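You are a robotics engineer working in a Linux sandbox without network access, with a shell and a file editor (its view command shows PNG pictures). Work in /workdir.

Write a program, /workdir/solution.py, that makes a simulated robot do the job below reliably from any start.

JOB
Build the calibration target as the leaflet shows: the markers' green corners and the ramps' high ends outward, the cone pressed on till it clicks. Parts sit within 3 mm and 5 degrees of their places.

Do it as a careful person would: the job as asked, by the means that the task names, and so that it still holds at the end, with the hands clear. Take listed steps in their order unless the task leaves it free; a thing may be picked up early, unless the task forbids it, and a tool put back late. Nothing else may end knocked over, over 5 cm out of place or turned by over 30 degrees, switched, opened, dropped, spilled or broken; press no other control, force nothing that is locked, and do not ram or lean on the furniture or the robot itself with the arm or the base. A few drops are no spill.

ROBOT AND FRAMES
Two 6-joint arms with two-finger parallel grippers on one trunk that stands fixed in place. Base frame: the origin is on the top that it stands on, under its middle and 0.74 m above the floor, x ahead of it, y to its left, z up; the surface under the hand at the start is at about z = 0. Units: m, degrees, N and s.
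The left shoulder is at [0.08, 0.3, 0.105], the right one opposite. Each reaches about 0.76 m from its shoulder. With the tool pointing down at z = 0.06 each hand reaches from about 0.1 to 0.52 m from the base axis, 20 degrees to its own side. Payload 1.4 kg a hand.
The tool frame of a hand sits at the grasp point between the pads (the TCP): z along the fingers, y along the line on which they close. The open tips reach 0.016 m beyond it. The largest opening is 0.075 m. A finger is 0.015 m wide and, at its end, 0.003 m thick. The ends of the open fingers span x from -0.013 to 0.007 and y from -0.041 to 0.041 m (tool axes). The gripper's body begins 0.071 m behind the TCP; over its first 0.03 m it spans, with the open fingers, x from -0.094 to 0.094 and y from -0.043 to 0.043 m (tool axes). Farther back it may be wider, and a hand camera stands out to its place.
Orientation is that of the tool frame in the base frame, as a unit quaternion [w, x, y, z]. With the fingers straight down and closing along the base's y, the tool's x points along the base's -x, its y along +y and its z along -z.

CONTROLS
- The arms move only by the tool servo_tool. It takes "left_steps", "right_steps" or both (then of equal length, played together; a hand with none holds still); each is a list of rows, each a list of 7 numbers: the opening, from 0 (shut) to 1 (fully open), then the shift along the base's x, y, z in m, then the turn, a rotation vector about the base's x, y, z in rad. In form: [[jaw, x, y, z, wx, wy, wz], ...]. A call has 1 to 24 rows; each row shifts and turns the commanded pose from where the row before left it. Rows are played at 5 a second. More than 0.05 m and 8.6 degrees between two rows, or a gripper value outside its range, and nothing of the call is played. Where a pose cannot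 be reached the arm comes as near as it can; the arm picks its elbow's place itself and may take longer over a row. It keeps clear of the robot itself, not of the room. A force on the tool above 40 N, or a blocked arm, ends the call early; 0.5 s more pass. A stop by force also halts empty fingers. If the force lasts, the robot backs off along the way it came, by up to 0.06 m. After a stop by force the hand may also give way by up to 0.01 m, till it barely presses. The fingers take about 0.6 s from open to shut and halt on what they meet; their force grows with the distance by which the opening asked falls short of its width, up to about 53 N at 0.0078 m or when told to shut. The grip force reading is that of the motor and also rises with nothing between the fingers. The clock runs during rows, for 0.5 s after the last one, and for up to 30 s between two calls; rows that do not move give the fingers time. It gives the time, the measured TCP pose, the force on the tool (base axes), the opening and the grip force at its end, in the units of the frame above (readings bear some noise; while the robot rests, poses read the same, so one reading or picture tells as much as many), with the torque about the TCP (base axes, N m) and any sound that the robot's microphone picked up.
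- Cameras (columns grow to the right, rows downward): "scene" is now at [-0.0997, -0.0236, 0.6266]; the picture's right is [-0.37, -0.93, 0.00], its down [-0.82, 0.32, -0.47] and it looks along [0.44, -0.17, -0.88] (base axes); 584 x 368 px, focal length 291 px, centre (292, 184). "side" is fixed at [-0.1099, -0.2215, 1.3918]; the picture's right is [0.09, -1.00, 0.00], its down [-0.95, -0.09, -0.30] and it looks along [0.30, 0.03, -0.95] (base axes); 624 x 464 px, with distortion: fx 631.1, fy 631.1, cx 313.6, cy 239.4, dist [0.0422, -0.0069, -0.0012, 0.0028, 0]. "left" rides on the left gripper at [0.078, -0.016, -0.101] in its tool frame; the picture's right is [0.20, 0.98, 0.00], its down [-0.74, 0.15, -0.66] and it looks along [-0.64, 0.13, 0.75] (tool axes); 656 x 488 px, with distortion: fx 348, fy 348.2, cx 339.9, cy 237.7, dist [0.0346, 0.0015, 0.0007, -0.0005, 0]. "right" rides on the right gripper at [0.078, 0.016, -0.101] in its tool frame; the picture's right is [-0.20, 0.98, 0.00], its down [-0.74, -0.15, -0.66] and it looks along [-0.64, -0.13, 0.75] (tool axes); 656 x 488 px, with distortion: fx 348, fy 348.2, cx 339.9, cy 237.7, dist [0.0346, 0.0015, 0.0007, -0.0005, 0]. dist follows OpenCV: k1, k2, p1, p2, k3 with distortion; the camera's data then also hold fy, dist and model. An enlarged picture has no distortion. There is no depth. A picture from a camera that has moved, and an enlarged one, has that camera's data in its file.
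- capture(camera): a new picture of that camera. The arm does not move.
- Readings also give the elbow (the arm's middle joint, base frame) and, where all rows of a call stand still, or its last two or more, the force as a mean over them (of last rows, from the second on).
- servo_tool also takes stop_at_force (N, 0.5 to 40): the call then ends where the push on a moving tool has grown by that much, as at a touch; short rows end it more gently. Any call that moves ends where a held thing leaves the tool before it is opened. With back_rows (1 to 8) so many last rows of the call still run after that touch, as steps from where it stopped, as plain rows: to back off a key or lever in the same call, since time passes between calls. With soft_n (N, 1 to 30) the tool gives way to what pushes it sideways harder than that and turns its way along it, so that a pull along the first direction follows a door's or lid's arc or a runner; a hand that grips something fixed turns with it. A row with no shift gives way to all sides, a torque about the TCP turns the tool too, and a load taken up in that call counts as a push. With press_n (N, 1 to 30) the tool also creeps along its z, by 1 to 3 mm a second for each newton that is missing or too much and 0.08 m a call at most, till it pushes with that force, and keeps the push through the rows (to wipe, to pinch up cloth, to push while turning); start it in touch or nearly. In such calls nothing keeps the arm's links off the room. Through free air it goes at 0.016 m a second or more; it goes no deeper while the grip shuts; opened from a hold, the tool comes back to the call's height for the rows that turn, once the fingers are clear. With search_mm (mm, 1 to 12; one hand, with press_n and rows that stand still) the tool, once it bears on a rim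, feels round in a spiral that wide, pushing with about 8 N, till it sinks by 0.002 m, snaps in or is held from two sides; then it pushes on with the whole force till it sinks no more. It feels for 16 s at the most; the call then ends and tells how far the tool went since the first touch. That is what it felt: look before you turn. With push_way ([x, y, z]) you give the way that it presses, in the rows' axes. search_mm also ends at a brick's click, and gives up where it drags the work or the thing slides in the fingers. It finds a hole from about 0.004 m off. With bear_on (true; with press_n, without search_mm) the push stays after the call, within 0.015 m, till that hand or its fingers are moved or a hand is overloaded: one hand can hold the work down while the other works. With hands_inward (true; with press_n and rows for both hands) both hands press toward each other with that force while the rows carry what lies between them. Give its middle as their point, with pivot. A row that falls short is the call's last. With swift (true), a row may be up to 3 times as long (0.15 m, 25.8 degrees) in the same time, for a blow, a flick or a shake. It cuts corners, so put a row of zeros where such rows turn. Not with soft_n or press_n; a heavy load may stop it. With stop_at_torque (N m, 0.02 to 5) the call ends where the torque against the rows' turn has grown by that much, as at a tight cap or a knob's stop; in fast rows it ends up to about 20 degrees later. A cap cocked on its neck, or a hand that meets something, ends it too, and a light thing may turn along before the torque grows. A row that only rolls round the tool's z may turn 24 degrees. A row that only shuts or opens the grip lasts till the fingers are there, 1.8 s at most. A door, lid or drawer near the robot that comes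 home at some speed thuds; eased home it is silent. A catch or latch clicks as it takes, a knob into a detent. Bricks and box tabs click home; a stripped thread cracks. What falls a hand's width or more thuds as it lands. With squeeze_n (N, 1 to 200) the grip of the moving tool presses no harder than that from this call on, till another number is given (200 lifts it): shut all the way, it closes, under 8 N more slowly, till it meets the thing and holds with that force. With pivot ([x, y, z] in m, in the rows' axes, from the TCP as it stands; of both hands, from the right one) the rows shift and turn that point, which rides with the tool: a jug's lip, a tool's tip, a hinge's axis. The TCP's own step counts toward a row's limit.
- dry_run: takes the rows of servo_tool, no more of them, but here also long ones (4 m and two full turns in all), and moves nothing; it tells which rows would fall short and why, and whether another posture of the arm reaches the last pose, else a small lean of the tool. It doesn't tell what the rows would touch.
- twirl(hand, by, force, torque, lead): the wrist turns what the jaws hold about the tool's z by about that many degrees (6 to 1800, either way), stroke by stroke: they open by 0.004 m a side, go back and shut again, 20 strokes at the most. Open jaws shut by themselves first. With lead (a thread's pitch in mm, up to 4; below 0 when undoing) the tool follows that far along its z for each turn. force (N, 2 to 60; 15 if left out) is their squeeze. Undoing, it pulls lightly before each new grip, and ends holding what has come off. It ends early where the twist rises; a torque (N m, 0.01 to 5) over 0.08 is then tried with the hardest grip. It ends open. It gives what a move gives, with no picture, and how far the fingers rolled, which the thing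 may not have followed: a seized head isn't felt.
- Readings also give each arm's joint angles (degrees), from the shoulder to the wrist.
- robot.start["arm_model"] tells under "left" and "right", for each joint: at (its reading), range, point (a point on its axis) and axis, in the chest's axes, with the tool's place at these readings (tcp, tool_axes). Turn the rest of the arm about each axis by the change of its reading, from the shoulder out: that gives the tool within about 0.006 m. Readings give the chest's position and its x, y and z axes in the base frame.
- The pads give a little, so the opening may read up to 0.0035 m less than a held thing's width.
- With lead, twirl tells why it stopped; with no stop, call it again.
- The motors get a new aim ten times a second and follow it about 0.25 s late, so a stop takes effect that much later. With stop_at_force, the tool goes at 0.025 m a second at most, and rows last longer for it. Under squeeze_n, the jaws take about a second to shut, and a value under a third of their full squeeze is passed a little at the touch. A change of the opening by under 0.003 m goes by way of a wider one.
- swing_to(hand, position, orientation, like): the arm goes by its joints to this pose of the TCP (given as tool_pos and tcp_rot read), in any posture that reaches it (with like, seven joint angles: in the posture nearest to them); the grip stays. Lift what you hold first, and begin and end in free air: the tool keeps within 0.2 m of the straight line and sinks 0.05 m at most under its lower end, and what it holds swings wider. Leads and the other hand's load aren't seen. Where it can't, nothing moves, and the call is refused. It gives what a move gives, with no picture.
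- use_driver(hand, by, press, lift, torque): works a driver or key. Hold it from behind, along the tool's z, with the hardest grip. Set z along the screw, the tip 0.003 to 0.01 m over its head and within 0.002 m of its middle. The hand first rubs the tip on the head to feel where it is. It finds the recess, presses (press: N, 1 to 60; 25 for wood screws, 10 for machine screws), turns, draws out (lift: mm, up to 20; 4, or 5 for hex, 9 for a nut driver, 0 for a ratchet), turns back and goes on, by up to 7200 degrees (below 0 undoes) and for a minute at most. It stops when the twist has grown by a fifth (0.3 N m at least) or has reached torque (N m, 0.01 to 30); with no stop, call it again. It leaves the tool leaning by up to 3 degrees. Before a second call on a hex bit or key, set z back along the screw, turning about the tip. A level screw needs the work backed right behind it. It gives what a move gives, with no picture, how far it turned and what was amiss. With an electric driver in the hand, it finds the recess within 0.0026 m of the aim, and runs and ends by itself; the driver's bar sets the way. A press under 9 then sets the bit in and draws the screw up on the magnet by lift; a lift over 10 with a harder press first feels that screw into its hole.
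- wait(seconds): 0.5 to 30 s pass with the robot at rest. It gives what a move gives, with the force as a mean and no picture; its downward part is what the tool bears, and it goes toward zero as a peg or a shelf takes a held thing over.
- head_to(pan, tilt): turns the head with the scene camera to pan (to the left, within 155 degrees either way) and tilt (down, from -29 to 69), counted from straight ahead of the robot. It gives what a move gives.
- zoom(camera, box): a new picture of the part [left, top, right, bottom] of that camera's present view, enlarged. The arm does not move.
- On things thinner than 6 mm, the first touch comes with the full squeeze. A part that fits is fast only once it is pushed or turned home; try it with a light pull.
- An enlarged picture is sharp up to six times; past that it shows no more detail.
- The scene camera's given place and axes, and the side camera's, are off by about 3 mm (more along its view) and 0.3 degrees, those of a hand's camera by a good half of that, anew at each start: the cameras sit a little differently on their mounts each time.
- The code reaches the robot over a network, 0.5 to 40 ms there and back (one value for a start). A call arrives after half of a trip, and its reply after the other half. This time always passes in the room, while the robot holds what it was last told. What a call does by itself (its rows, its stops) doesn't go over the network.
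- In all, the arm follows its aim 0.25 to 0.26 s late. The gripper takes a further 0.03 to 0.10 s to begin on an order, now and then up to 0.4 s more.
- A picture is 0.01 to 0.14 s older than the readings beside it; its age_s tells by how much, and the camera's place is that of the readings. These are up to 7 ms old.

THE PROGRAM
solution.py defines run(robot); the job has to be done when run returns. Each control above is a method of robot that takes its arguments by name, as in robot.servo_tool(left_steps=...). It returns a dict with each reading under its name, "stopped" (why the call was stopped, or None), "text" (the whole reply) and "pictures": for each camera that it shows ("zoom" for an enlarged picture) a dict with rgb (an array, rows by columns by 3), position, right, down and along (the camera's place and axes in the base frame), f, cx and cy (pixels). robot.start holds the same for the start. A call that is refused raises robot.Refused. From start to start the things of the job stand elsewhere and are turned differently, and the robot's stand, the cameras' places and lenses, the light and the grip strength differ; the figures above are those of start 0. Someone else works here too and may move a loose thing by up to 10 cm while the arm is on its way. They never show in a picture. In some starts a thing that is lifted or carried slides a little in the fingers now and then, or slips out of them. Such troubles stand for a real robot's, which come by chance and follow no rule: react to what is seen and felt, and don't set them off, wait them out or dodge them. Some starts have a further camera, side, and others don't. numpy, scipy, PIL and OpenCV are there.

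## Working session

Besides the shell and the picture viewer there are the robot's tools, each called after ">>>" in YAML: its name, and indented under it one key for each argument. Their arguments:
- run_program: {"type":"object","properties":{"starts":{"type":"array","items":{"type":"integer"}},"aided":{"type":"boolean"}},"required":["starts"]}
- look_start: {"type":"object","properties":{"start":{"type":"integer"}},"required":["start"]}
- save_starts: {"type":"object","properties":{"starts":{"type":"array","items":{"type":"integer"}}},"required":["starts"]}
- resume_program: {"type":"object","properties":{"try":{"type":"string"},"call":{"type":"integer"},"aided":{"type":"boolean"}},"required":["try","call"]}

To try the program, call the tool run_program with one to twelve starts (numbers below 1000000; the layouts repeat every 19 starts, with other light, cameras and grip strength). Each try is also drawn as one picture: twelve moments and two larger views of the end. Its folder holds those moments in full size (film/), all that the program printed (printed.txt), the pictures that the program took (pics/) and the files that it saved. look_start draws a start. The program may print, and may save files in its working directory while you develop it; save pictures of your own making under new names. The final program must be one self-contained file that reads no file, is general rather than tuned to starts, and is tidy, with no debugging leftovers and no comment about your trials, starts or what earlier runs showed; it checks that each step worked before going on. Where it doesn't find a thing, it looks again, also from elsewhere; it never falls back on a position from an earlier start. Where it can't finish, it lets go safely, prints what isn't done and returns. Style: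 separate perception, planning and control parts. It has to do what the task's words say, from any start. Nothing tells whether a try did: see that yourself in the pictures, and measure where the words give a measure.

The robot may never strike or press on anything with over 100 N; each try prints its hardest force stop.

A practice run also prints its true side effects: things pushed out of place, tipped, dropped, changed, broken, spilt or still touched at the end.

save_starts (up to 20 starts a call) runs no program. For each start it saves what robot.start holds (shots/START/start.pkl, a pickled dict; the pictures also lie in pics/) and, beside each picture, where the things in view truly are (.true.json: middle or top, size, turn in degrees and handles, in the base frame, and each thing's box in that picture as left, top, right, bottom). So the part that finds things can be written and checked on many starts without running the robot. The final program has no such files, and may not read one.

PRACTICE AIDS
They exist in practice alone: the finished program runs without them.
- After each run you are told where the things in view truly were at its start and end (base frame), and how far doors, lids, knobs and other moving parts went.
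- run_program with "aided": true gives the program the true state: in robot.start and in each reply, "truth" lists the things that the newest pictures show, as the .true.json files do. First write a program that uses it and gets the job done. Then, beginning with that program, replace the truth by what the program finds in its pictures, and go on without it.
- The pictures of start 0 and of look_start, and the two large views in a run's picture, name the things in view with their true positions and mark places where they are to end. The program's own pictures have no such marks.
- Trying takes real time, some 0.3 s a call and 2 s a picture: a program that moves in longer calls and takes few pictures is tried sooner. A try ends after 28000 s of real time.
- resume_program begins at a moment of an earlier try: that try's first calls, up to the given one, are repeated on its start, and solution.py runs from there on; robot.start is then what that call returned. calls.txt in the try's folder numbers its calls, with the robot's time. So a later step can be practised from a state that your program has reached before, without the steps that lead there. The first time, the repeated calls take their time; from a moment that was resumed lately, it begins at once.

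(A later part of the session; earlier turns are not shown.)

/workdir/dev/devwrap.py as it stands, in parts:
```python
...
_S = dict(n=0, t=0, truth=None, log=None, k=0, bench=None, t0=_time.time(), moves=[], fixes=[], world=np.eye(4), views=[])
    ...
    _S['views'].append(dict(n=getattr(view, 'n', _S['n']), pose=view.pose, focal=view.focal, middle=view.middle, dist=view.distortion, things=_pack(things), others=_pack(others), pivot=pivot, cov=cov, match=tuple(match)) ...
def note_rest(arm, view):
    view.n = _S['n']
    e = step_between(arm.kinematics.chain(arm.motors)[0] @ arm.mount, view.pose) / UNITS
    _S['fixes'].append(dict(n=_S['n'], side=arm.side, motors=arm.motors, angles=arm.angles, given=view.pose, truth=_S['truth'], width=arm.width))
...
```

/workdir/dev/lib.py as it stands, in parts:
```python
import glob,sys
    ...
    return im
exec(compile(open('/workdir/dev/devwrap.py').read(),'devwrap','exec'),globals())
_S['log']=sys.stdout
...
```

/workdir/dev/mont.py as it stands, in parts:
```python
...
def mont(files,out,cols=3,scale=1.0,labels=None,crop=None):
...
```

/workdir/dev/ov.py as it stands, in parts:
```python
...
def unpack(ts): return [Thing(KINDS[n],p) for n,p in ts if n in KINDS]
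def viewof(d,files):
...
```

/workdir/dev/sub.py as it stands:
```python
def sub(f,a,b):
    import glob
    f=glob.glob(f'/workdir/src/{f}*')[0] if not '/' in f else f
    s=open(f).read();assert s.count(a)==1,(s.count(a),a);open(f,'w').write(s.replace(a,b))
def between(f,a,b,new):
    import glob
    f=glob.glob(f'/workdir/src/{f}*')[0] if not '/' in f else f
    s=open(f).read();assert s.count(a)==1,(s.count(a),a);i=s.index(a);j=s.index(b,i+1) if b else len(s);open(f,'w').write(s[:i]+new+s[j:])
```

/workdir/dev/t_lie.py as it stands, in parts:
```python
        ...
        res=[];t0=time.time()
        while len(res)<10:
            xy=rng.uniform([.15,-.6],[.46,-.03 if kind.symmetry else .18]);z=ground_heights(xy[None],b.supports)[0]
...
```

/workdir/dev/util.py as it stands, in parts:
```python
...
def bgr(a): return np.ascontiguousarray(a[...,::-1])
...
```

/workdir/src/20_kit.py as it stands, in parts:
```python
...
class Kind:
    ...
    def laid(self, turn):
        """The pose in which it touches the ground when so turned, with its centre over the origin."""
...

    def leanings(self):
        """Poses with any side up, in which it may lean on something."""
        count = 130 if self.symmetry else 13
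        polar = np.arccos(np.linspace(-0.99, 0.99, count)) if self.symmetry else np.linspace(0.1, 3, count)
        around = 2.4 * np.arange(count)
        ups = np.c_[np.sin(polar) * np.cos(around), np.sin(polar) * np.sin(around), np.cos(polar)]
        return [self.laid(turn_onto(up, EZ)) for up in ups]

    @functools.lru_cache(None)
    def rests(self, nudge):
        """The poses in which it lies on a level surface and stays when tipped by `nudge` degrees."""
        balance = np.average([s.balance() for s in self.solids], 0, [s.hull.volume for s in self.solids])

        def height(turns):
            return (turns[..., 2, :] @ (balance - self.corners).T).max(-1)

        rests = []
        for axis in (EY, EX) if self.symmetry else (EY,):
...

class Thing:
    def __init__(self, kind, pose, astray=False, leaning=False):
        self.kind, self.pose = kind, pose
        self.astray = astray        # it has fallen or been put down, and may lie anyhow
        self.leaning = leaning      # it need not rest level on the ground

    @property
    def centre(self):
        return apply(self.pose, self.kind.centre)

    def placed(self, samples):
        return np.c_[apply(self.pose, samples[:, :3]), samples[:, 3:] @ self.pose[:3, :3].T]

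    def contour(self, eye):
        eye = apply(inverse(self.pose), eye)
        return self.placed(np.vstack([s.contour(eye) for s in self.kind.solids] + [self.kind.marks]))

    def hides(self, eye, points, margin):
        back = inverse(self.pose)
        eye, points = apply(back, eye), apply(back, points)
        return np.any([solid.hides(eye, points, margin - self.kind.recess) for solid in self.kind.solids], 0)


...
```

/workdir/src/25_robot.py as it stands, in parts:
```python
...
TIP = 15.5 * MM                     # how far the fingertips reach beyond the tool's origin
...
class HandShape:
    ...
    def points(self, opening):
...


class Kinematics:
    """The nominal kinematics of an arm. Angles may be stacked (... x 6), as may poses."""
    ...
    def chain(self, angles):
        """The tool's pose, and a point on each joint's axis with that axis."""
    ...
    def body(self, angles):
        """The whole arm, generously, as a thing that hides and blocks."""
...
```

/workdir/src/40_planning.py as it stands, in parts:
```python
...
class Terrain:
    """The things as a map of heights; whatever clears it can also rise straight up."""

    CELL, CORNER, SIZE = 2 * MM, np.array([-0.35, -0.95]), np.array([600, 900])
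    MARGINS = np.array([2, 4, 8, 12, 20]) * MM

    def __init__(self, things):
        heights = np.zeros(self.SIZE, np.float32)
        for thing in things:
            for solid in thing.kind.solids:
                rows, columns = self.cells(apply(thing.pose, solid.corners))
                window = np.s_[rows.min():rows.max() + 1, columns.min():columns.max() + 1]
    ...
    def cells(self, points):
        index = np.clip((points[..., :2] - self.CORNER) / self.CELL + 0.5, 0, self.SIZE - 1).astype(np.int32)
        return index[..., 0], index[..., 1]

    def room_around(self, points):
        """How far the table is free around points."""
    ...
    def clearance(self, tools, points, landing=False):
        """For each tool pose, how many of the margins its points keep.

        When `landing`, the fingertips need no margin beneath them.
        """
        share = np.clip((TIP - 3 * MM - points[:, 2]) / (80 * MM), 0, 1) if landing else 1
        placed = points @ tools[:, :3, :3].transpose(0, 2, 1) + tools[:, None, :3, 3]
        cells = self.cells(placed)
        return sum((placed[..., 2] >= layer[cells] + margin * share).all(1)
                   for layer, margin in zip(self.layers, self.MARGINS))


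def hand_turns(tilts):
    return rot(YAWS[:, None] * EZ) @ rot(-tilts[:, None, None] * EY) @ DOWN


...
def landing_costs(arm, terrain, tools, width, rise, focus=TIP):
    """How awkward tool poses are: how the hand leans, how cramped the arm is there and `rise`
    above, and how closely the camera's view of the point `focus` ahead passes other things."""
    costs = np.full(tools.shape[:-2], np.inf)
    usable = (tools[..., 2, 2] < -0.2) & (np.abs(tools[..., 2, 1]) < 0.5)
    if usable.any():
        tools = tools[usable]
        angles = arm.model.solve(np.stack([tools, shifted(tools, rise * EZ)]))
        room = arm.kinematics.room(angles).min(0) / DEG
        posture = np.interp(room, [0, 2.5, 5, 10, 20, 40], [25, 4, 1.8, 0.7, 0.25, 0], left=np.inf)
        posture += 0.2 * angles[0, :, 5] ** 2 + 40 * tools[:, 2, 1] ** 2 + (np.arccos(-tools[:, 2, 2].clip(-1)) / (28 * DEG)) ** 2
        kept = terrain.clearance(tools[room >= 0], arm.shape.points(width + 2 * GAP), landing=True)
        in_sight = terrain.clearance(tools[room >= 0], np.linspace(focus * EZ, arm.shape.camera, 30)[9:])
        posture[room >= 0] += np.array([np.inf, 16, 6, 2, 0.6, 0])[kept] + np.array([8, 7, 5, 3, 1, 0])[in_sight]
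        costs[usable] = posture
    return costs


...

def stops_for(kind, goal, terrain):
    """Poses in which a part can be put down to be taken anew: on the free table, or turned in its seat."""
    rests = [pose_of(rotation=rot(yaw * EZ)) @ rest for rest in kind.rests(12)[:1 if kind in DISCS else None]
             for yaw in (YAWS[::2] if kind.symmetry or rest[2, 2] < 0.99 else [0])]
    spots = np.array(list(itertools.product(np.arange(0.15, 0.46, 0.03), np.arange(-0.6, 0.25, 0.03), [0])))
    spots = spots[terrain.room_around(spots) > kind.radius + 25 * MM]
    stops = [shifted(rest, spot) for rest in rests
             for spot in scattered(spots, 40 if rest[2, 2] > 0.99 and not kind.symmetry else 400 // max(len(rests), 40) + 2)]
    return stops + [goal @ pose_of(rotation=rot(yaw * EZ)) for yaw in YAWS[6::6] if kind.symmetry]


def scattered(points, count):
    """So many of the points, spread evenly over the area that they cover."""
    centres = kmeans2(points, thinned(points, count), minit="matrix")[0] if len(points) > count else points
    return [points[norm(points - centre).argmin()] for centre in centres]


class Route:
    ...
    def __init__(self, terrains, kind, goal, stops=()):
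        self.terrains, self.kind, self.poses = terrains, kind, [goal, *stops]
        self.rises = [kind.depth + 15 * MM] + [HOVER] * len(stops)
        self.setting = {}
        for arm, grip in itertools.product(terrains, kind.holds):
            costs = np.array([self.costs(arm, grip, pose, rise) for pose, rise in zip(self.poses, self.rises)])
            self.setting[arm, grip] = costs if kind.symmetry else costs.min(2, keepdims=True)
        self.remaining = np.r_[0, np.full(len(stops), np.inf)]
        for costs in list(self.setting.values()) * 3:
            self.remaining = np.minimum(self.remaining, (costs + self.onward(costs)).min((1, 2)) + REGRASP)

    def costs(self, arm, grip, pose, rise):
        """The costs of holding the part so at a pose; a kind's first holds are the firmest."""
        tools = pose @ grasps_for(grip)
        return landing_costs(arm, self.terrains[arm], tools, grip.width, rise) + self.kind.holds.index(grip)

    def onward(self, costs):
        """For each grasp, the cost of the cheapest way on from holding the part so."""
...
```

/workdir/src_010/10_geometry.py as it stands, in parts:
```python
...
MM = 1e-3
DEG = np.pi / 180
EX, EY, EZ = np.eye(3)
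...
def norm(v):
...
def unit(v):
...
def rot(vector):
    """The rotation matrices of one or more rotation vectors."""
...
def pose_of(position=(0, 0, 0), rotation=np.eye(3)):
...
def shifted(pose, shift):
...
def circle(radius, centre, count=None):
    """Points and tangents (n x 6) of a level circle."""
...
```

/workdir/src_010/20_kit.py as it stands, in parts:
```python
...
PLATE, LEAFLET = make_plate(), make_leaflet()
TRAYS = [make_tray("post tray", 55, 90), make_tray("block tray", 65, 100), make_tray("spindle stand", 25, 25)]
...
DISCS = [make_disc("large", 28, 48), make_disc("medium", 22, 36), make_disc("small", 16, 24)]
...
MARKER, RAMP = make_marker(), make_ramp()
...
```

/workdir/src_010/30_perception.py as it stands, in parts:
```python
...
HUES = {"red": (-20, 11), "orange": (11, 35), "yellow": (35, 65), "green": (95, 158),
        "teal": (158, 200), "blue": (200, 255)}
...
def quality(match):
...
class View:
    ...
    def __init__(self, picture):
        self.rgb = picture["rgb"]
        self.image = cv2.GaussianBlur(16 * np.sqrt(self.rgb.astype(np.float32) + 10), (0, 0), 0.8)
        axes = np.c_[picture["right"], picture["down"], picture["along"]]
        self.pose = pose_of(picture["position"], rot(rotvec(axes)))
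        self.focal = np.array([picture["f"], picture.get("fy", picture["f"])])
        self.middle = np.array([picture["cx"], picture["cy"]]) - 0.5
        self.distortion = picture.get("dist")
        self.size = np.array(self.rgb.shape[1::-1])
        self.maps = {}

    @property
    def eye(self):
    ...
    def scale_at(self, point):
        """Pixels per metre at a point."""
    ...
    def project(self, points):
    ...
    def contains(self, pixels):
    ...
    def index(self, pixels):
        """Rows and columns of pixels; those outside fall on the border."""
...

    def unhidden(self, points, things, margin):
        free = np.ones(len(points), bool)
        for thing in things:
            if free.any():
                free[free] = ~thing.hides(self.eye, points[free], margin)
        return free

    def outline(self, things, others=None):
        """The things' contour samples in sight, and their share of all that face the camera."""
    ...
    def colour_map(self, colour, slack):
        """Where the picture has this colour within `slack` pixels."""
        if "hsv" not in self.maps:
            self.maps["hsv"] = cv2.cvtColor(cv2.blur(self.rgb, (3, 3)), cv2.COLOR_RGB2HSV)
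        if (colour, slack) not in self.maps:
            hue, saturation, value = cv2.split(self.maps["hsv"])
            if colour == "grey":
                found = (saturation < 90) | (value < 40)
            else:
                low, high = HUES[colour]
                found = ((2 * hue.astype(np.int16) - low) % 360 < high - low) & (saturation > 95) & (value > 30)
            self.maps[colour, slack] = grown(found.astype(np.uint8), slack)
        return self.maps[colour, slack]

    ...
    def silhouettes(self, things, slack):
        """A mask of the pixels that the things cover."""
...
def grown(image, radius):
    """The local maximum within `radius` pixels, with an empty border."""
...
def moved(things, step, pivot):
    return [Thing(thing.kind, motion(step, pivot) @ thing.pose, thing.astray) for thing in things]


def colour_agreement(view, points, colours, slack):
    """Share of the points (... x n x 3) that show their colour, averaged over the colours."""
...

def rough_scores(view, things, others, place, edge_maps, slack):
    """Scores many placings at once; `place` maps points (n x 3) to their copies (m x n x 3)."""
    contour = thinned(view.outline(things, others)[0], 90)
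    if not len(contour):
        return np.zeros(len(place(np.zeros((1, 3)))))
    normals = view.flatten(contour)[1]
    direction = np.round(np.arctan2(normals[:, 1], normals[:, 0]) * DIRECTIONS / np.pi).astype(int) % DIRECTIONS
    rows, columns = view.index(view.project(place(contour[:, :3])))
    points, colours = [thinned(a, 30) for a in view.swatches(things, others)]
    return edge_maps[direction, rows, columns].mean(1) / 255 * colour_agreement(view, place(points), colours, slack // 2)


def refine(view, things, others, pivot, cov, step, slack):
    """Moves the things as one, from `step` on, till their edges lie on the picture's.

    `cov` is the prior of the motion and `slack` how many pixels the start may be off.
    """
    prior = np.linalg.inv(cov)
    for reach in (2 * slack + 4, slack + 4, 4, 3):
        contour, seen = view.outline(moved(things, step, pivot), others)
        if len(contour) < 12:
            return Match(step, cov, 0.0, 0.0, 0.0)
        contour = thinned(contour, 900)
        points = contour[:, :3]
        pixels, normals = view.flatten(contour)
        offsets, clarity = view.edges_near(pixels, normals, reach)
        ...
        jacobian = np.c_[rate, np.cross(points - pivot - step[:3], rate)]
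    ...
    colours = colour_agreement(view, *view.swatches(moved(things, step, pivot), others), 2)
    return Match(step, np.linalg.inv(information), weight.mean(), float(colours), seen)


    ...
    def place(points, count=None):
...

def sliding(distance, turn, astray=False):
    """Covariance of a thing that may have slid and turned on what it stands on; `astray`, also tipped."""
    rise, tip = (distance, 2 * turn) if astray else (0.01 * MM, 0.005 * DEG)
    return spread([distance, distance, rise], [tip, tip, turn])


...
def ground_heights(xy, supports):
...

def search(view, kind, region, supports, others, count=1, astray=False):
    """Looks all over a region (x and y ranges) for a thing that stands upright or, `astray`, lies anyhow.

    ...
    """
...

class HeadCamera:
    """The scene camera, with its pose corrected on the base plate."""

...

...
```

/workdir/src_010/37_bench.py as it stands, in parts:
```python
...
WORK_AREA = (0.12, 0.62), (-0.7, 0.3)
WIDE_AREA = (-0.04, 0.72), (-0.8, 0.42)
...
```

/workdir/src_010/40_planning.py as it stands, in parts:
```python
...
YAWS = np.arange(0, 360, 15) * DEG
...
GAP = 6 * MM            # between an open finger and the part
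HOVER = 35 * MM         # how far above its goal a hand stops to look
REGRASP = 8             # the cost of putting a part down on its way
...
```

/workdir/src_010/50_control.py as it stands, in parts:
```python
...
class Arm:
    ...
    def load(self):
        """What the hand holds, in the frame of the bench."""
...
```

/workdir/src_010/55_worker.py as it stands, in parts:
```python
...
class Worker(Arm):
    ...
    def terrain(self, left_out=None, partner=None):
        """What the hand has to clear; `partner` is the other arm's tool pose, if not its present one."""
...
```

```bash
cd /workdir && pkill -f t_lie; cat > /tmp/e.py <<'E'
import sys; sys.path.insert(0,'dev')
from sub import *
between('20',"    @functools.lru_cache(None)\n    def rests(","class Thing:",'''    @functools.cached_property
    def balance(self):
        return np.average([s.balance() for s in self.solids], 0, [s.hull.volume for s in self.solids])

    def poise(self, turns):
        """How high its centre of gravity is when it touches the ground so turned."""
        return (turns[..., 2, :] @ (self.balance - self.corners).T).max(-1)

    @functools.lru_cache(None)
    def rests(self, nudge):
        """The poses in which it lies on a level surface and stays when tipped by `nudge` degrees."""
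        rests = []
        for axis in (EY, EX) if self.symmetry else (EY,):
            turns = rot(np.arange(0, 360 if self.symmetry else 170, 0.5)[:, None] * DEG * axis)
            heights, sideways = self.poise(turns), rot(np.outer([-3, 3], np.cross(axis, EZ)) * DEG)
            for turn in turns[heights <= minimum_filter1d(heights, 8 * nudge + 1, mode="wrap")]:
                if self.poise(sideways @ turn).min() > self.poise(turn) - 0.05 * MM \\
                        and all(turn[2] @ rest[2, :3] < 0.97 for rest in rests):
                    rests.append(self.laid(turn))
        return rests

    def brinks(self, rest):
        """The pose, if any, that is most upside down among those from which it surely tips into a rest."""
        turns = rot(np.arange(90)[:, None] * DEG * unit(np.cross(EZ, rest[:3, 2]))) @ rest[:3, :3]
        angle = np.argmax(np.diff(self.poise(turns)) <= 0) - 10
        return [self.laid(turns[angle])] if angle > 8 and self.symmetry else []


''')
between('40',"        share = np.clip((TIP","def hand_turns",'''        share = np.clip((TIP - 3 * MM - points[:, 2]) / (80 * MM), 0, 1) if landing else np.ones(len(points))
        placed = np.float32(points) @ np.float32(tools[:, :3, :3]).transpose(0, 2, 1) + np.float32(tools[:, None, :3, 3])
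        tool, point = np.nonzero(placed[..., 2] < self.layers[-1][self.cells(placed)] + self.MARGINS[-1])
        close, kept = placed[tool, point], np.full(len(tools), len(self.MARGINS))
        cells = self.cells(close)
        for layer, margin in zip(self.layers, self.MARGINS):
            kept[tool[close[:, 2] < layer[cells] + margin * share[point] + 0.5 * MM]] -= 1
        return kept


''')
sub('40',"""        index = np.clip((points[..., :2] - self.CORNER) / self.CELL + 0.5, 0, self.SIZE - 1).astype(np.int32)
        return index[..., 0], index[..., 1]
""","""        return tuple(((points[..., k] - self.CORNER[k]) / self.CELL + 0.5).clip(0, self.SIZE[k] - 1).astype(np.int32)
                     for k in (0, 1))
""")
sub('40',"2 * MM, np.array([-0.35, -0.95]), np.array([600, 900])","2 * MM, (-0.35, -0.95), (600, 900)")
sub('40',"    usable = (tools[..., 2, 2] < -0.2) & (np.abs(tools[..., 2, 1]) < 0.5)\n","""    points = arm.shape.points(width + 2 * GAP)
    lowest = (tools[..., 2, :3] @ points[::8].T).min(-1) + tools[..., 2, 3]
    usable = (tools[..., 2, 2] < -0.2) & (np.abs(tools[..., 2, 1]) < 0.5) & (lowest > 0)
""")
sub('40',"tools[room >= 0], arm.shape.points(width + 2 * GAP), landing","tools[room >= 0], points, landing")
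between('40',"def stops_for","def scattered",'''def stops_for(kind, goal, terrain):
    """Where a part can be put down to be taken anew: on the free table, or turned in its seat.

    A stop is a list: the pose in which the part rests, and any from which it tips into that one.
    """
    ways = [[pose_of(rotation=rot(yaw * EZ)) @ pose for pose in [rest, *kind.brinks(rest)]]
            for rest in kind.rests(12)[:1 if kind in DISCS else None]
            for yaw in (YAWS[::2] if kind.symmetry or rest[2, 2] < 0.99 else [0]) if rest[2, 2] > -0.7]
    spots = np.array(list(itertools.product(np.arange(0.15, 0.46, 0.03), np.arange(-0.6, 0.25, 0.03), [0])))
    spots = scattered(spots[terrain.room_around(spots) > kind.radius + 25 * MM], 40)
    few = scattered(spots, 9)
    stops = [[shifted(pose, spot) for pose in way] for way in ways
             for spot in (spots if way[0][2, 2] > 0.99 and not kind.symmetry else few)]
    return stops + [[goal @ pose_of(rotation=rot(yaw * EZ))] for yaw in YAWS[6::6] if kind.symmetry]


''')
sub('40',"    return [points[norm(points - centre).argmin()] for centre in centres]","    return points[[norm(points - centre).argmin() for centre in centres]]")
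between('40',"        self.terrains, self.kind, self.poses =","    def costs(",'''        self.terrains, self.kind, self.poses = terrains, kind, [goal, *itertools.chain(*stops)]
        self.rises = [kind.depth + 15 * MM] + [HOVER] * (len(self.poses) - 1)
        self.setting = {}
        for arm, grip in itertools.product(terrains, kind.holds):
            costs = np.array([self.costs(arm, grip, pose, rise) for pose, rise in zip(self.poses, self.rises)])
            self.setting[arm, grip] = costs if kind.symmetry else costs.min(2, keepdims=True)
        tipping = np.hstack([[0]] + [range(len(stop)) for stop in stops])
        self.remaining = np.r_[0, np.full(len(self.poses) - 1, np.inf)]
        for costs in list(self.setting.values()) * 4:
            from_rest = (costs + self.onward(costs)).min((1, 2))[np.arange(len(tipping)) - tipping]
            self.remaining = np.minimum(self.remaining, from_rest + REGRASP * (1 + tipping / 2))

''')
E
python3 /tmp/e.py && cd dev && sed -i 's/len(res)<10/len(res)<int(os.environ.get("N",10))/' t_lie.py && N=2 python3 -m cProfile -s tottime t_lie.py 4 13 | head -32 | cut -c1-150
```

```text
cone at row 0, column 0 up [0. 0. 1.] stable 4 1 1 s
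cone at row 0, column 0 up [-1.  0.  0.] stable inf 21 16 s
cone at row 0, column 0 up [-0.87  0.   -0.48] stable 21 20^ 16 s
ramp block at row 0, column 2 up [0. 0. 1.] stable 11 2 14 s
ramp block at row 0, column 2 up [-0.68  0.    0.74] stable 8 28 13 s
ramp block at row 0, column 2 up [-1.  0.  0.] stable 20 inf^ 23 s
ramp block at row 0, column 2 up [ 0.5   0.   -0.87] stable 36 34^ 21 s
ramp block at row 0, column 2 up [0.67 0.   0.74] stable 3 4 0 s
ramp block at row 0, column 2 up [0. 1. 0.] stable 41 36 21 s
ramp block at row 0, column 2 up [ 0. -1. -0.] stable 36 26 21 s
         55460867 function calls (55443522 primitive calls) in 191.845 seconds

   Ordered by: internal time

   ncalls  tottime  percall  cumtime  percall filename:lineno(function)
    76540   31.486    0.000   43.195    0.001 40_planning.py:40(clearance)
   114892   24.974    0.000   54.626    0.000 25_robot.py:69(chain)
    22155   12.348    0.001   13.698    0.001 30_perception.py:40(project)
   747565    7.719    0.000   10.840    0.000 _index_tricks_impl.py:344(__getitem__)
    69444    7.286    0.000  140.136    0.002 40_planning.py:70(landing_costs)
   893858    6.192    0.000   11.741    0.000 10_geometry.py:41(pose_of)
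   202581    6.110    0.000    7.312    0.000 10_geometry.py:32(rot)
   514410    5.869    0.000    5.869    0.000 _methods.py:98(_clip)
     4256    5.706    0.001   35.728    0.008 30_perception.py:172(rough_scores)
     8510    5.560    0.001    5.560    0.001 30_perception.py:285(<lambda>)
   470904    4.960    0.000    7.267    0.000 40_planning.py:33(<genexpr>)
   329272    4.939    0.000    5.396    0.000 shape_base.py:380(stack)
   556784    4.469    0.000    4.469    0.000 {method 'reduce' of 'numpy.ufunc' objects}
    38344    4.263    0.000    8.470    0.000 25_robot.py:84(solve)
   116899    3.502    0.000    9.183    0.000 numeric.py:1556(cross)
   114818    3.049    0.000   66.701    0.001 35_calibration.py:17(sagging)
    76556    2.763    0.000    2.763    0.000 {method 'nonzero' of 'numpy.ndarray' objects}
```

```bash
cd /workdir && cat > /tmp/e.py <<'E'
import sys; sys.path.insert(0,'dev')
from sub import *
sub('30',"(saturation > 95) & (value > 30)","(saturation > 95 + 4 * np.maximum(30.0 - value, 0))")
sub('30',"        self.maps = {}\n","        self.maps = {}\n        self.stale = np.zeros(self.rgb.shape[:2], np.uint8)     # where it is known to show nothing new\n")
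sub('30',"    def unhidden(self",'''    def crowding(self, contour):
        """For each contour sample, how many fall on the same small patch of the picture."""
        cells = self.project(contour[:, :3]) // max(1.6 * MM * self.scale_at(contour[0, :3]), 2) @ [1, 1e4]
        _, cell, counts = np.unique(cells, return_inverse=True, return_counts=True)
        return counts[cell]

    def compare(self, earlier):
        """Notes where nothing has changed since an earlier view from the same place."""
        gain = self.focal[0] / earlier.focal[0]
        before = cv2.warpAffine(earlier.image, np.c_[gain * np.eye(2), self.middle - gain * earlier.middle], self.size.tolist())
        self.stale = 1 - grown(np.uint8(norm(cv2.blur(self.image - before, (7, 7))) > 14), 6)

    def unhidden(self''')
sub('30',"thing.pose, thing.astray) for thing in things]","thing.pose, thing.astray, thing.leaning) for thing in things]")
sub('30',"    return edge_maps[direction, rows, columns].mean(1) / 255 * colour_agreement(view, place(points), colours, slack // 2)",
"    edges = np.average(edge_maps[direction, rows, columns], 1, 1 / view.crowding(contour)) / 255\n    return edges * colour_agreement(view, place(points), colours, slack // 2)")
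sub('30',"weight.mean(), float(colours), seen)","np.average(weight, weights=1 / view.crowding(contour)), float(colours), seen)")
sub('30',"def sliding(distance, turn, astray=False):","def sliding(distance, turn, leaning=False):")
sub('30',"`astray`, also tipped","`leaning`, also tipped")
sub('30',"if astray else (0.01","if leaning else (0.01")
between('30',"def search(view","class HeadCamera",'''def placings(kind, spacing, astray):
    """The thing in all the ways in which it may stand or, `astray`, lie or lean over the origin."""
    ways = [(np.eye(4), False)]
    if astray:
        ways += [(pose, False) for pose in kind.rests(1)] + [(pose, True) for pose in kind.leanings()]
    for pose, leaning in ways:
        span = min(kind.heading, kind.symmetry / 2) if abs(pose[2, 2]) > 0.999 else np.pi
        step = 18 * DEG if leaning and kind.symmetry else min(10 * DEG, 1.5 * spacing / kind.radius)
        for yaw in np.arange(-span, span + 1e-6, step):
            yield Thing(kind, pose_of(rotation=rot(EZ * yaw)) @ pose, astray, leaning)


def rough_search(view, kind, spots, spacing, slack, supports, others, count, astray):
    """Scores the placings of a thing on the spots near unexplained edges or colours; best first."""
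    scale = view.scale_at(spots.mean(0))
    blank = view.silhouettes(others, 1) | view.stale * astray
    for support in supports:
        for pixel in view.project(view.outline([support], [])[0][:, :3]):
            cv2.circle(blank, np.int32(pixel + 0.5).tolist(), int(2 * MM * scale), 1, -1)
    edge_maps = view.edge_maps(slack, blank)
    hues = [colour for colour in np.unique(kind.colours) if colour in HUES and not (astray and kind is MARKER)]
    clues = view.colour_map(hues[0], 0) * (1 - blank) if hues else np.uint8(edge_maps.max(0) > 110)
    spots = spots[grown(clues, int(kind.radius * scale))[view.index(view.project(spots))] > 0]
    cells = np.floor(spots[:, :2] / max(0.12, 2 * kind.radius) + 0.5) @ [1, 100] * (np.ptp(spots, axis=0).max() > 0.1 if len(spots) else 0)
    candidates = []
    for cell, thing in itertools.product(np.unique(cells), placings(kind, spacing, astray)):
        group = spots[cells == cell]
        middle = group.mean(0)
        scores = rough_scores(view, [Thing(kind, shifted(thing.pose, middle))], None,
                              lambda points: points + (group - middle)[:, None], edge_maps, slack)
        for _ in range(count + 1):
            k = scores.argmax()
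            candidates.append((scores[k], Thing(kind, shifted(thing.pose, group[k]), astray, thing.leaning)))
            scores[norm(group - group[k]) < 4 * spacing] = 0
    return [thing for score, thing in sorted(candidates, key=lambda c: -c[0]) if score > 0.1]


def search(view, kind, region, supports, others, count=1, astray=False):
    """Looks all over a region (x and y ranges) for a thing that stands upright or, `astray`, lies anyhow.

    It may lie on the table or on one of the `supports`; the `others` are known already and may
    hide it. Gives (thing, match) for the best places, best first.
    """
    spacing = 4 * MM if astray else max(2.5 * MM, kind.radius / 22)
    xy = np.stack(np.meshgrid(*[np.arange(*span, spacing) for span in region]), -1).reshape(-1, 2)
    spots = np.c_[xy, ground_heights(xy, supports)]
    spots = spots[view.contains(view.project(spots))]
    if not len(spots):
        return []
    slack = int(np.clip(round(0.6 * spacing * view.scale_at(spots.mean(0))), 1, 8))
    found, tried, tries = [], np.zeros((0, 3)), 40 if astray else 8
    for thing in rough_search(view, kind, spots, spacing, slack, supports, others, count, astray):
        if len(tried) < (count + 1.5) * tries and (norm(tried - thing.centre) < 4 * spacing).sum() < tries:
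            tried = np.vstack([tried, thing.centre])
            freedom = sliding(3 * spacing, 10 * DEG) + sliding(6 * MM, 5 * DEG, thing.leaning)
            match = refine(view, [thing], supports + others, thing.centre, freedom, np.zeros(6), slack)
            found.append((moved([thing], match.step, thing.centre)[0], match))
    distinct = []
    for thing, match in sorted(found, key=lambda f: -credit(*f)):
        if all(norm(thing.centre - other.centre) > 25 * MM for other, _ in distinct):
            distinct.append((thing, match))
    note_found(found)  #D
    return distinct


def credit(thing, match):
    """How far a find is believed; a leaning pose has more freedom to fit by chance."""
    return quality(match) * (0.9 if thing.leaning else 1)


''')
sub('/workdir/dev/devwrap.py',"def note_rest(","def note_found(f): _S['found'] = f\ndef note_rest(")
E
python3 /tmp/e.py; cat > dev/t_astray.py <<'E'
import sys,time;sys.path.insert(0,'/workdir/dev')
from ov import *
import lib
def sv(run,d): return viewof(d,{d['n']:f"{run}/s{d['n']:04d}.png"})
def crop(view,t,things,half=.045,size=220):
    c=view.project(t);r=half*view.scale_at(t);k=size/2/r
    im=cv2.warpAffine(bgr(view.rgb),np.c_[k*np.eye(2),size/2-k*c],(size,size),flags=cv2.INTER_CUBIC)
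    for th in things:
        for p in (view.project(view.outline([th])[0][:,:3])-c)*k+size/2: cv2.circle(im,tuple(np.int32(p+.5).tolist()),0,(255,0,255),-1)
    return im
def show(f): return ' | '.join(f"{np.round(t.centre,3)} up{np.round(t.pose[2,:3],1)}{'L' if t.leaning else ''} {quality(m):.2f}" for t,m in f)
if __name__=='__main__':
  ims=[]
  for run,i in (('runs/010_start15',1),('runs/010_start13',2)):
    L=load(run+'/log.pkl');a=sv(run,L['surveys'][0]);b=sv(run,L['surveys'][i]);b.compare(a)
    th=[t for t in unpack(L['surveys'][i]['things']) if t.pose[2,2]>.99];sup=[t for t in th if t.kind in [PLATE]+TRAYS];oth=[t for t in th if t not in sup]
    K=Kinematics(L['start']['arm_model']['right'],L['start']['chest position']);q=[w for w in L['wrench'] if w['side']=='right' and w['n']<=L['surveys'][i]['n']][-1]['motors']
    t0=time.time();f=search(b,MARKER,WIDE_AREA,sup,oth+[K.body(q)],1,True);print(round(time.time()-t0),show(f[:4]))
    ims+=[crop(b,t.centre,[t]) for t,m in f[:4]]
  mont(ims,'view/a.png',4,1,None)
  for s in (16,18,203):
    run=f'runs/010_start{s}';L=load(run+'/log.pkl');b=sv(run,L['surveys'][0])
    th=[t for t in unpack(L['surveys'][0]['things']) if t.kind not in (RAMP,MARKER)];sup=[t for t in th if t.kind in [PLATE]+TRAYS];oth=[t for t in th if t not in sup]
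    t0=time.time();f=search(b,RAMP,WORK_AREA,sup,oth+[K.body(q)],2);print(round(time.time()-t0),show(f[:3]))
E
rm view/*; python3 dev/t_astray.py
```

```text
Still running in the background as job /tmp/bash_jobs.1000/c6ef72f22bd8 (pid 4557).
```

View /workdir/view/a.png

```text
The path /workdir/view/a.png does not exist. Please provide a valid path.
```

```bash
cd /workdir && pkill -f t_astray; cat > /tmp/e.py <<'E'
import sys; sys.path.insert(0,'dev')
from sub import *
between('30',"    spots = spots[grown(clues","        middle = group.mean(0)",'''    density = cv2.blur(np.float32(clues), (2 * int(kind.radius * scale) + 1,) * 2)
    groups = clusters(spots, density[view.index(view.project(spots + 12 * MM * EZ))],
                      25 * MM if astray else max(0.07, 1.4 * kind.radius))
    candidates = []
    for group, thing in itertools.product(groups[:count + 3] if astray else groups, placings(kind, spacing, astray)):
''')
sub('30',"def rough_search(",'''def clusters(spots, weights, radius):
    """Groups of the spots that have some weight, around the heaviest first."""
    groups = []
    while (left := weights > 1e-4).any():
        near = norm(spots - spots[weights.argmax()]) < radius
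        groups.append(spots[near & left])
        weights = weights * ~near
    return [group for group in groups if len(group) > 25]


def rough_search(''')
sub('20',"count = 130 if","count = 100 if")
sub('30',"step = 18 * DEG","step = 20 * DEG")
E
python3 /tmp/e.py; timeout 500 python3 dev/t_astray.py
```

```text
15 [ 0.428 -0.487  0.019] up[-0.7 -0.1 -0.7]L 0.61 | [ 0.443 -0.509  0.012] up[-0. -0. -1.] 0.54 | [0.326 0.011 0.015] up[-0.8 -0.3  0.6]L 0.47 | [0.315 0.038 0.028] up[-0.8  0.2 -0.5]L 0.43
17 [ 0.295 -0.79   0.017] up[-0.3 -0.9  0.4]L 0.63 | [ 0.319 -0.799  0.033] up[-0.6  0.7 -0.4]L 0.55 | [0.307 0.024 0.045] up[ 0.3 -0.8 -0.5]L 0.51 | [0.36  0.01  0.038] up[-0.8 -0.2  0.6]L 0.45
3 [ 0.222 -0.569  0.028] up[-0.  0.  1.] 0.90 | [ 0.295 -0.499  0.028] up[0. 0. 1.] 0.79
3 [ 0.223 -0.569  0.028] up[-0.  0.  1.] 0.91 | [ 0.296 -0.499  0.028] up[0. 0. 1.] 0.80
3 [ 0.224 -0.569  0.028] up[-0.  0.  1.] 0.90 | [ 0.296 -0.499  0.028] up[0. 0. 1.] 0.86
```

View /workdir/view/a.png

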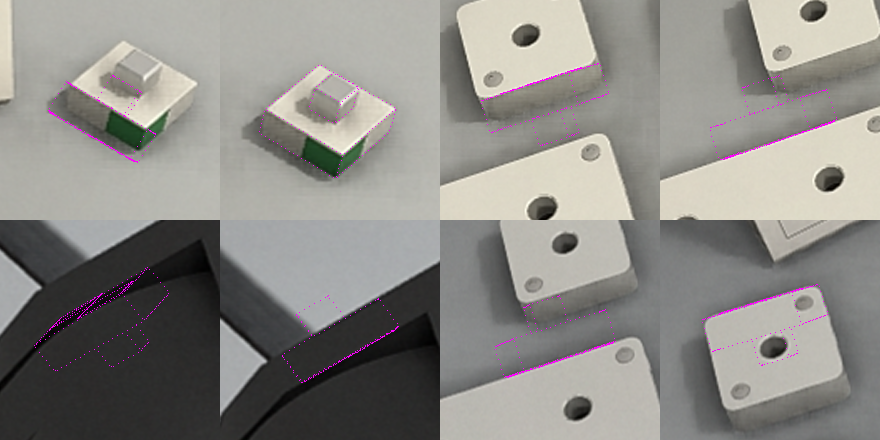

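```bash
cd /workdir && cat > /tmp/e.py <<'E'
import sys; sys.path.insert(0,'dev')
from sub import *
between('30',"    def crowding(","    def unhidden(self",'''    def compare(self, earlier):
        """Notes the edges that an earlier view from the same place had already."""
        gain = self.focal[0] / earlier.focal[0]
        warp = np.c_[gain * np.eye(2), self.middle - gain * earlier.middle]
        self.stale = cv2.warpAffine(np.uint8(earlier.edge_maps(1).max(0) > 70), warp, self.size.tolist())

''')
sub('30',"     # where it is known to show nothing new","")
sub('30',"""    edges = np.average(edge_maps[direction, rows, columns], 1, 1 / view.crowding(contour)) / 255
""","""    edges = all_round(edge_maps[direction, rows, columns] / np.float32(255), normals)
""")
sub('30',"np.average(weight, weights=1 / view.crowding(contour))","float(all_round(weight, normals))")
sub('30',"def rough_scores(",'''def all_round(shares, normals):
    """A mean of the edges' shares (... x n) that is high only if edges of all directions have a high one."""
    x, y = normals.T
    moments = np.float32(np.c_[x * x + 0.01, y * y + 0.01, x * y])
    part, whole = shares @ moments, moments.sum(0)
    return np.sqrt((part[..., 0] * part[..., 1] - part[..., 2] ** 2) / (whole[0] * whole[1] - whole[2] ** 2))


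def rough_scores(''')
sub('/workdir/dev/t_astray.py',"{quality(m):.2f}","{quality(m):.2f}={m.edges:.2f}*{m.colours:.2f}")
E
python3 /tmp/e.py; timeout 500 python3 dev/t_astray.py
```

```text
17 [ 0.443 -0.509  0.012] up[-0. -0. -1.] 0.53=0.63*0.83 | [ 0.428 -0.488  0.024] up[ 0.1 -0.5 -0.9]L 0.49=0.49*1.00
16 [ 0.436 -0.585  0.023] up[-0.6  0.  -0.8]L 0.66=0.66*1.00 | [ 0.31  -0.76   0.029] up[-0.5  0.9 -0.2]L 0.38=0.38*1.00 | [ 0.424 -0.551  0.022] up[-0.6 -0.1 -0.8]L 0.37=0.37*1.00 | [ 0.321 -0.795  0.027] up[-0.9 -0.  -0.4]L 0.36=0.36*1.00
2 [ 0.222 -0.569  0.028] up[-0.  0.  1.] 0.90=0.90*1.00 | [ 0.295 -0.499  0.028] up[0. 0. 1.] 0.78=0.78*1.00
2 [ 0.223 -0.569  0.028] up[-0.  0.  1.] 0.90=0.91*1.00 | [ 0.296 -0.499  0.028] up[0. 0. 1.] 0.79=0.79*1.00
2 [ 0.224 -0.569  0.028] up[-0.  0.  1.] 0.90=0.90*1.00 | [ 0.296 -0.499  0.028] up[ 0. -0.  1.] 0.86=0.86*1.00
```

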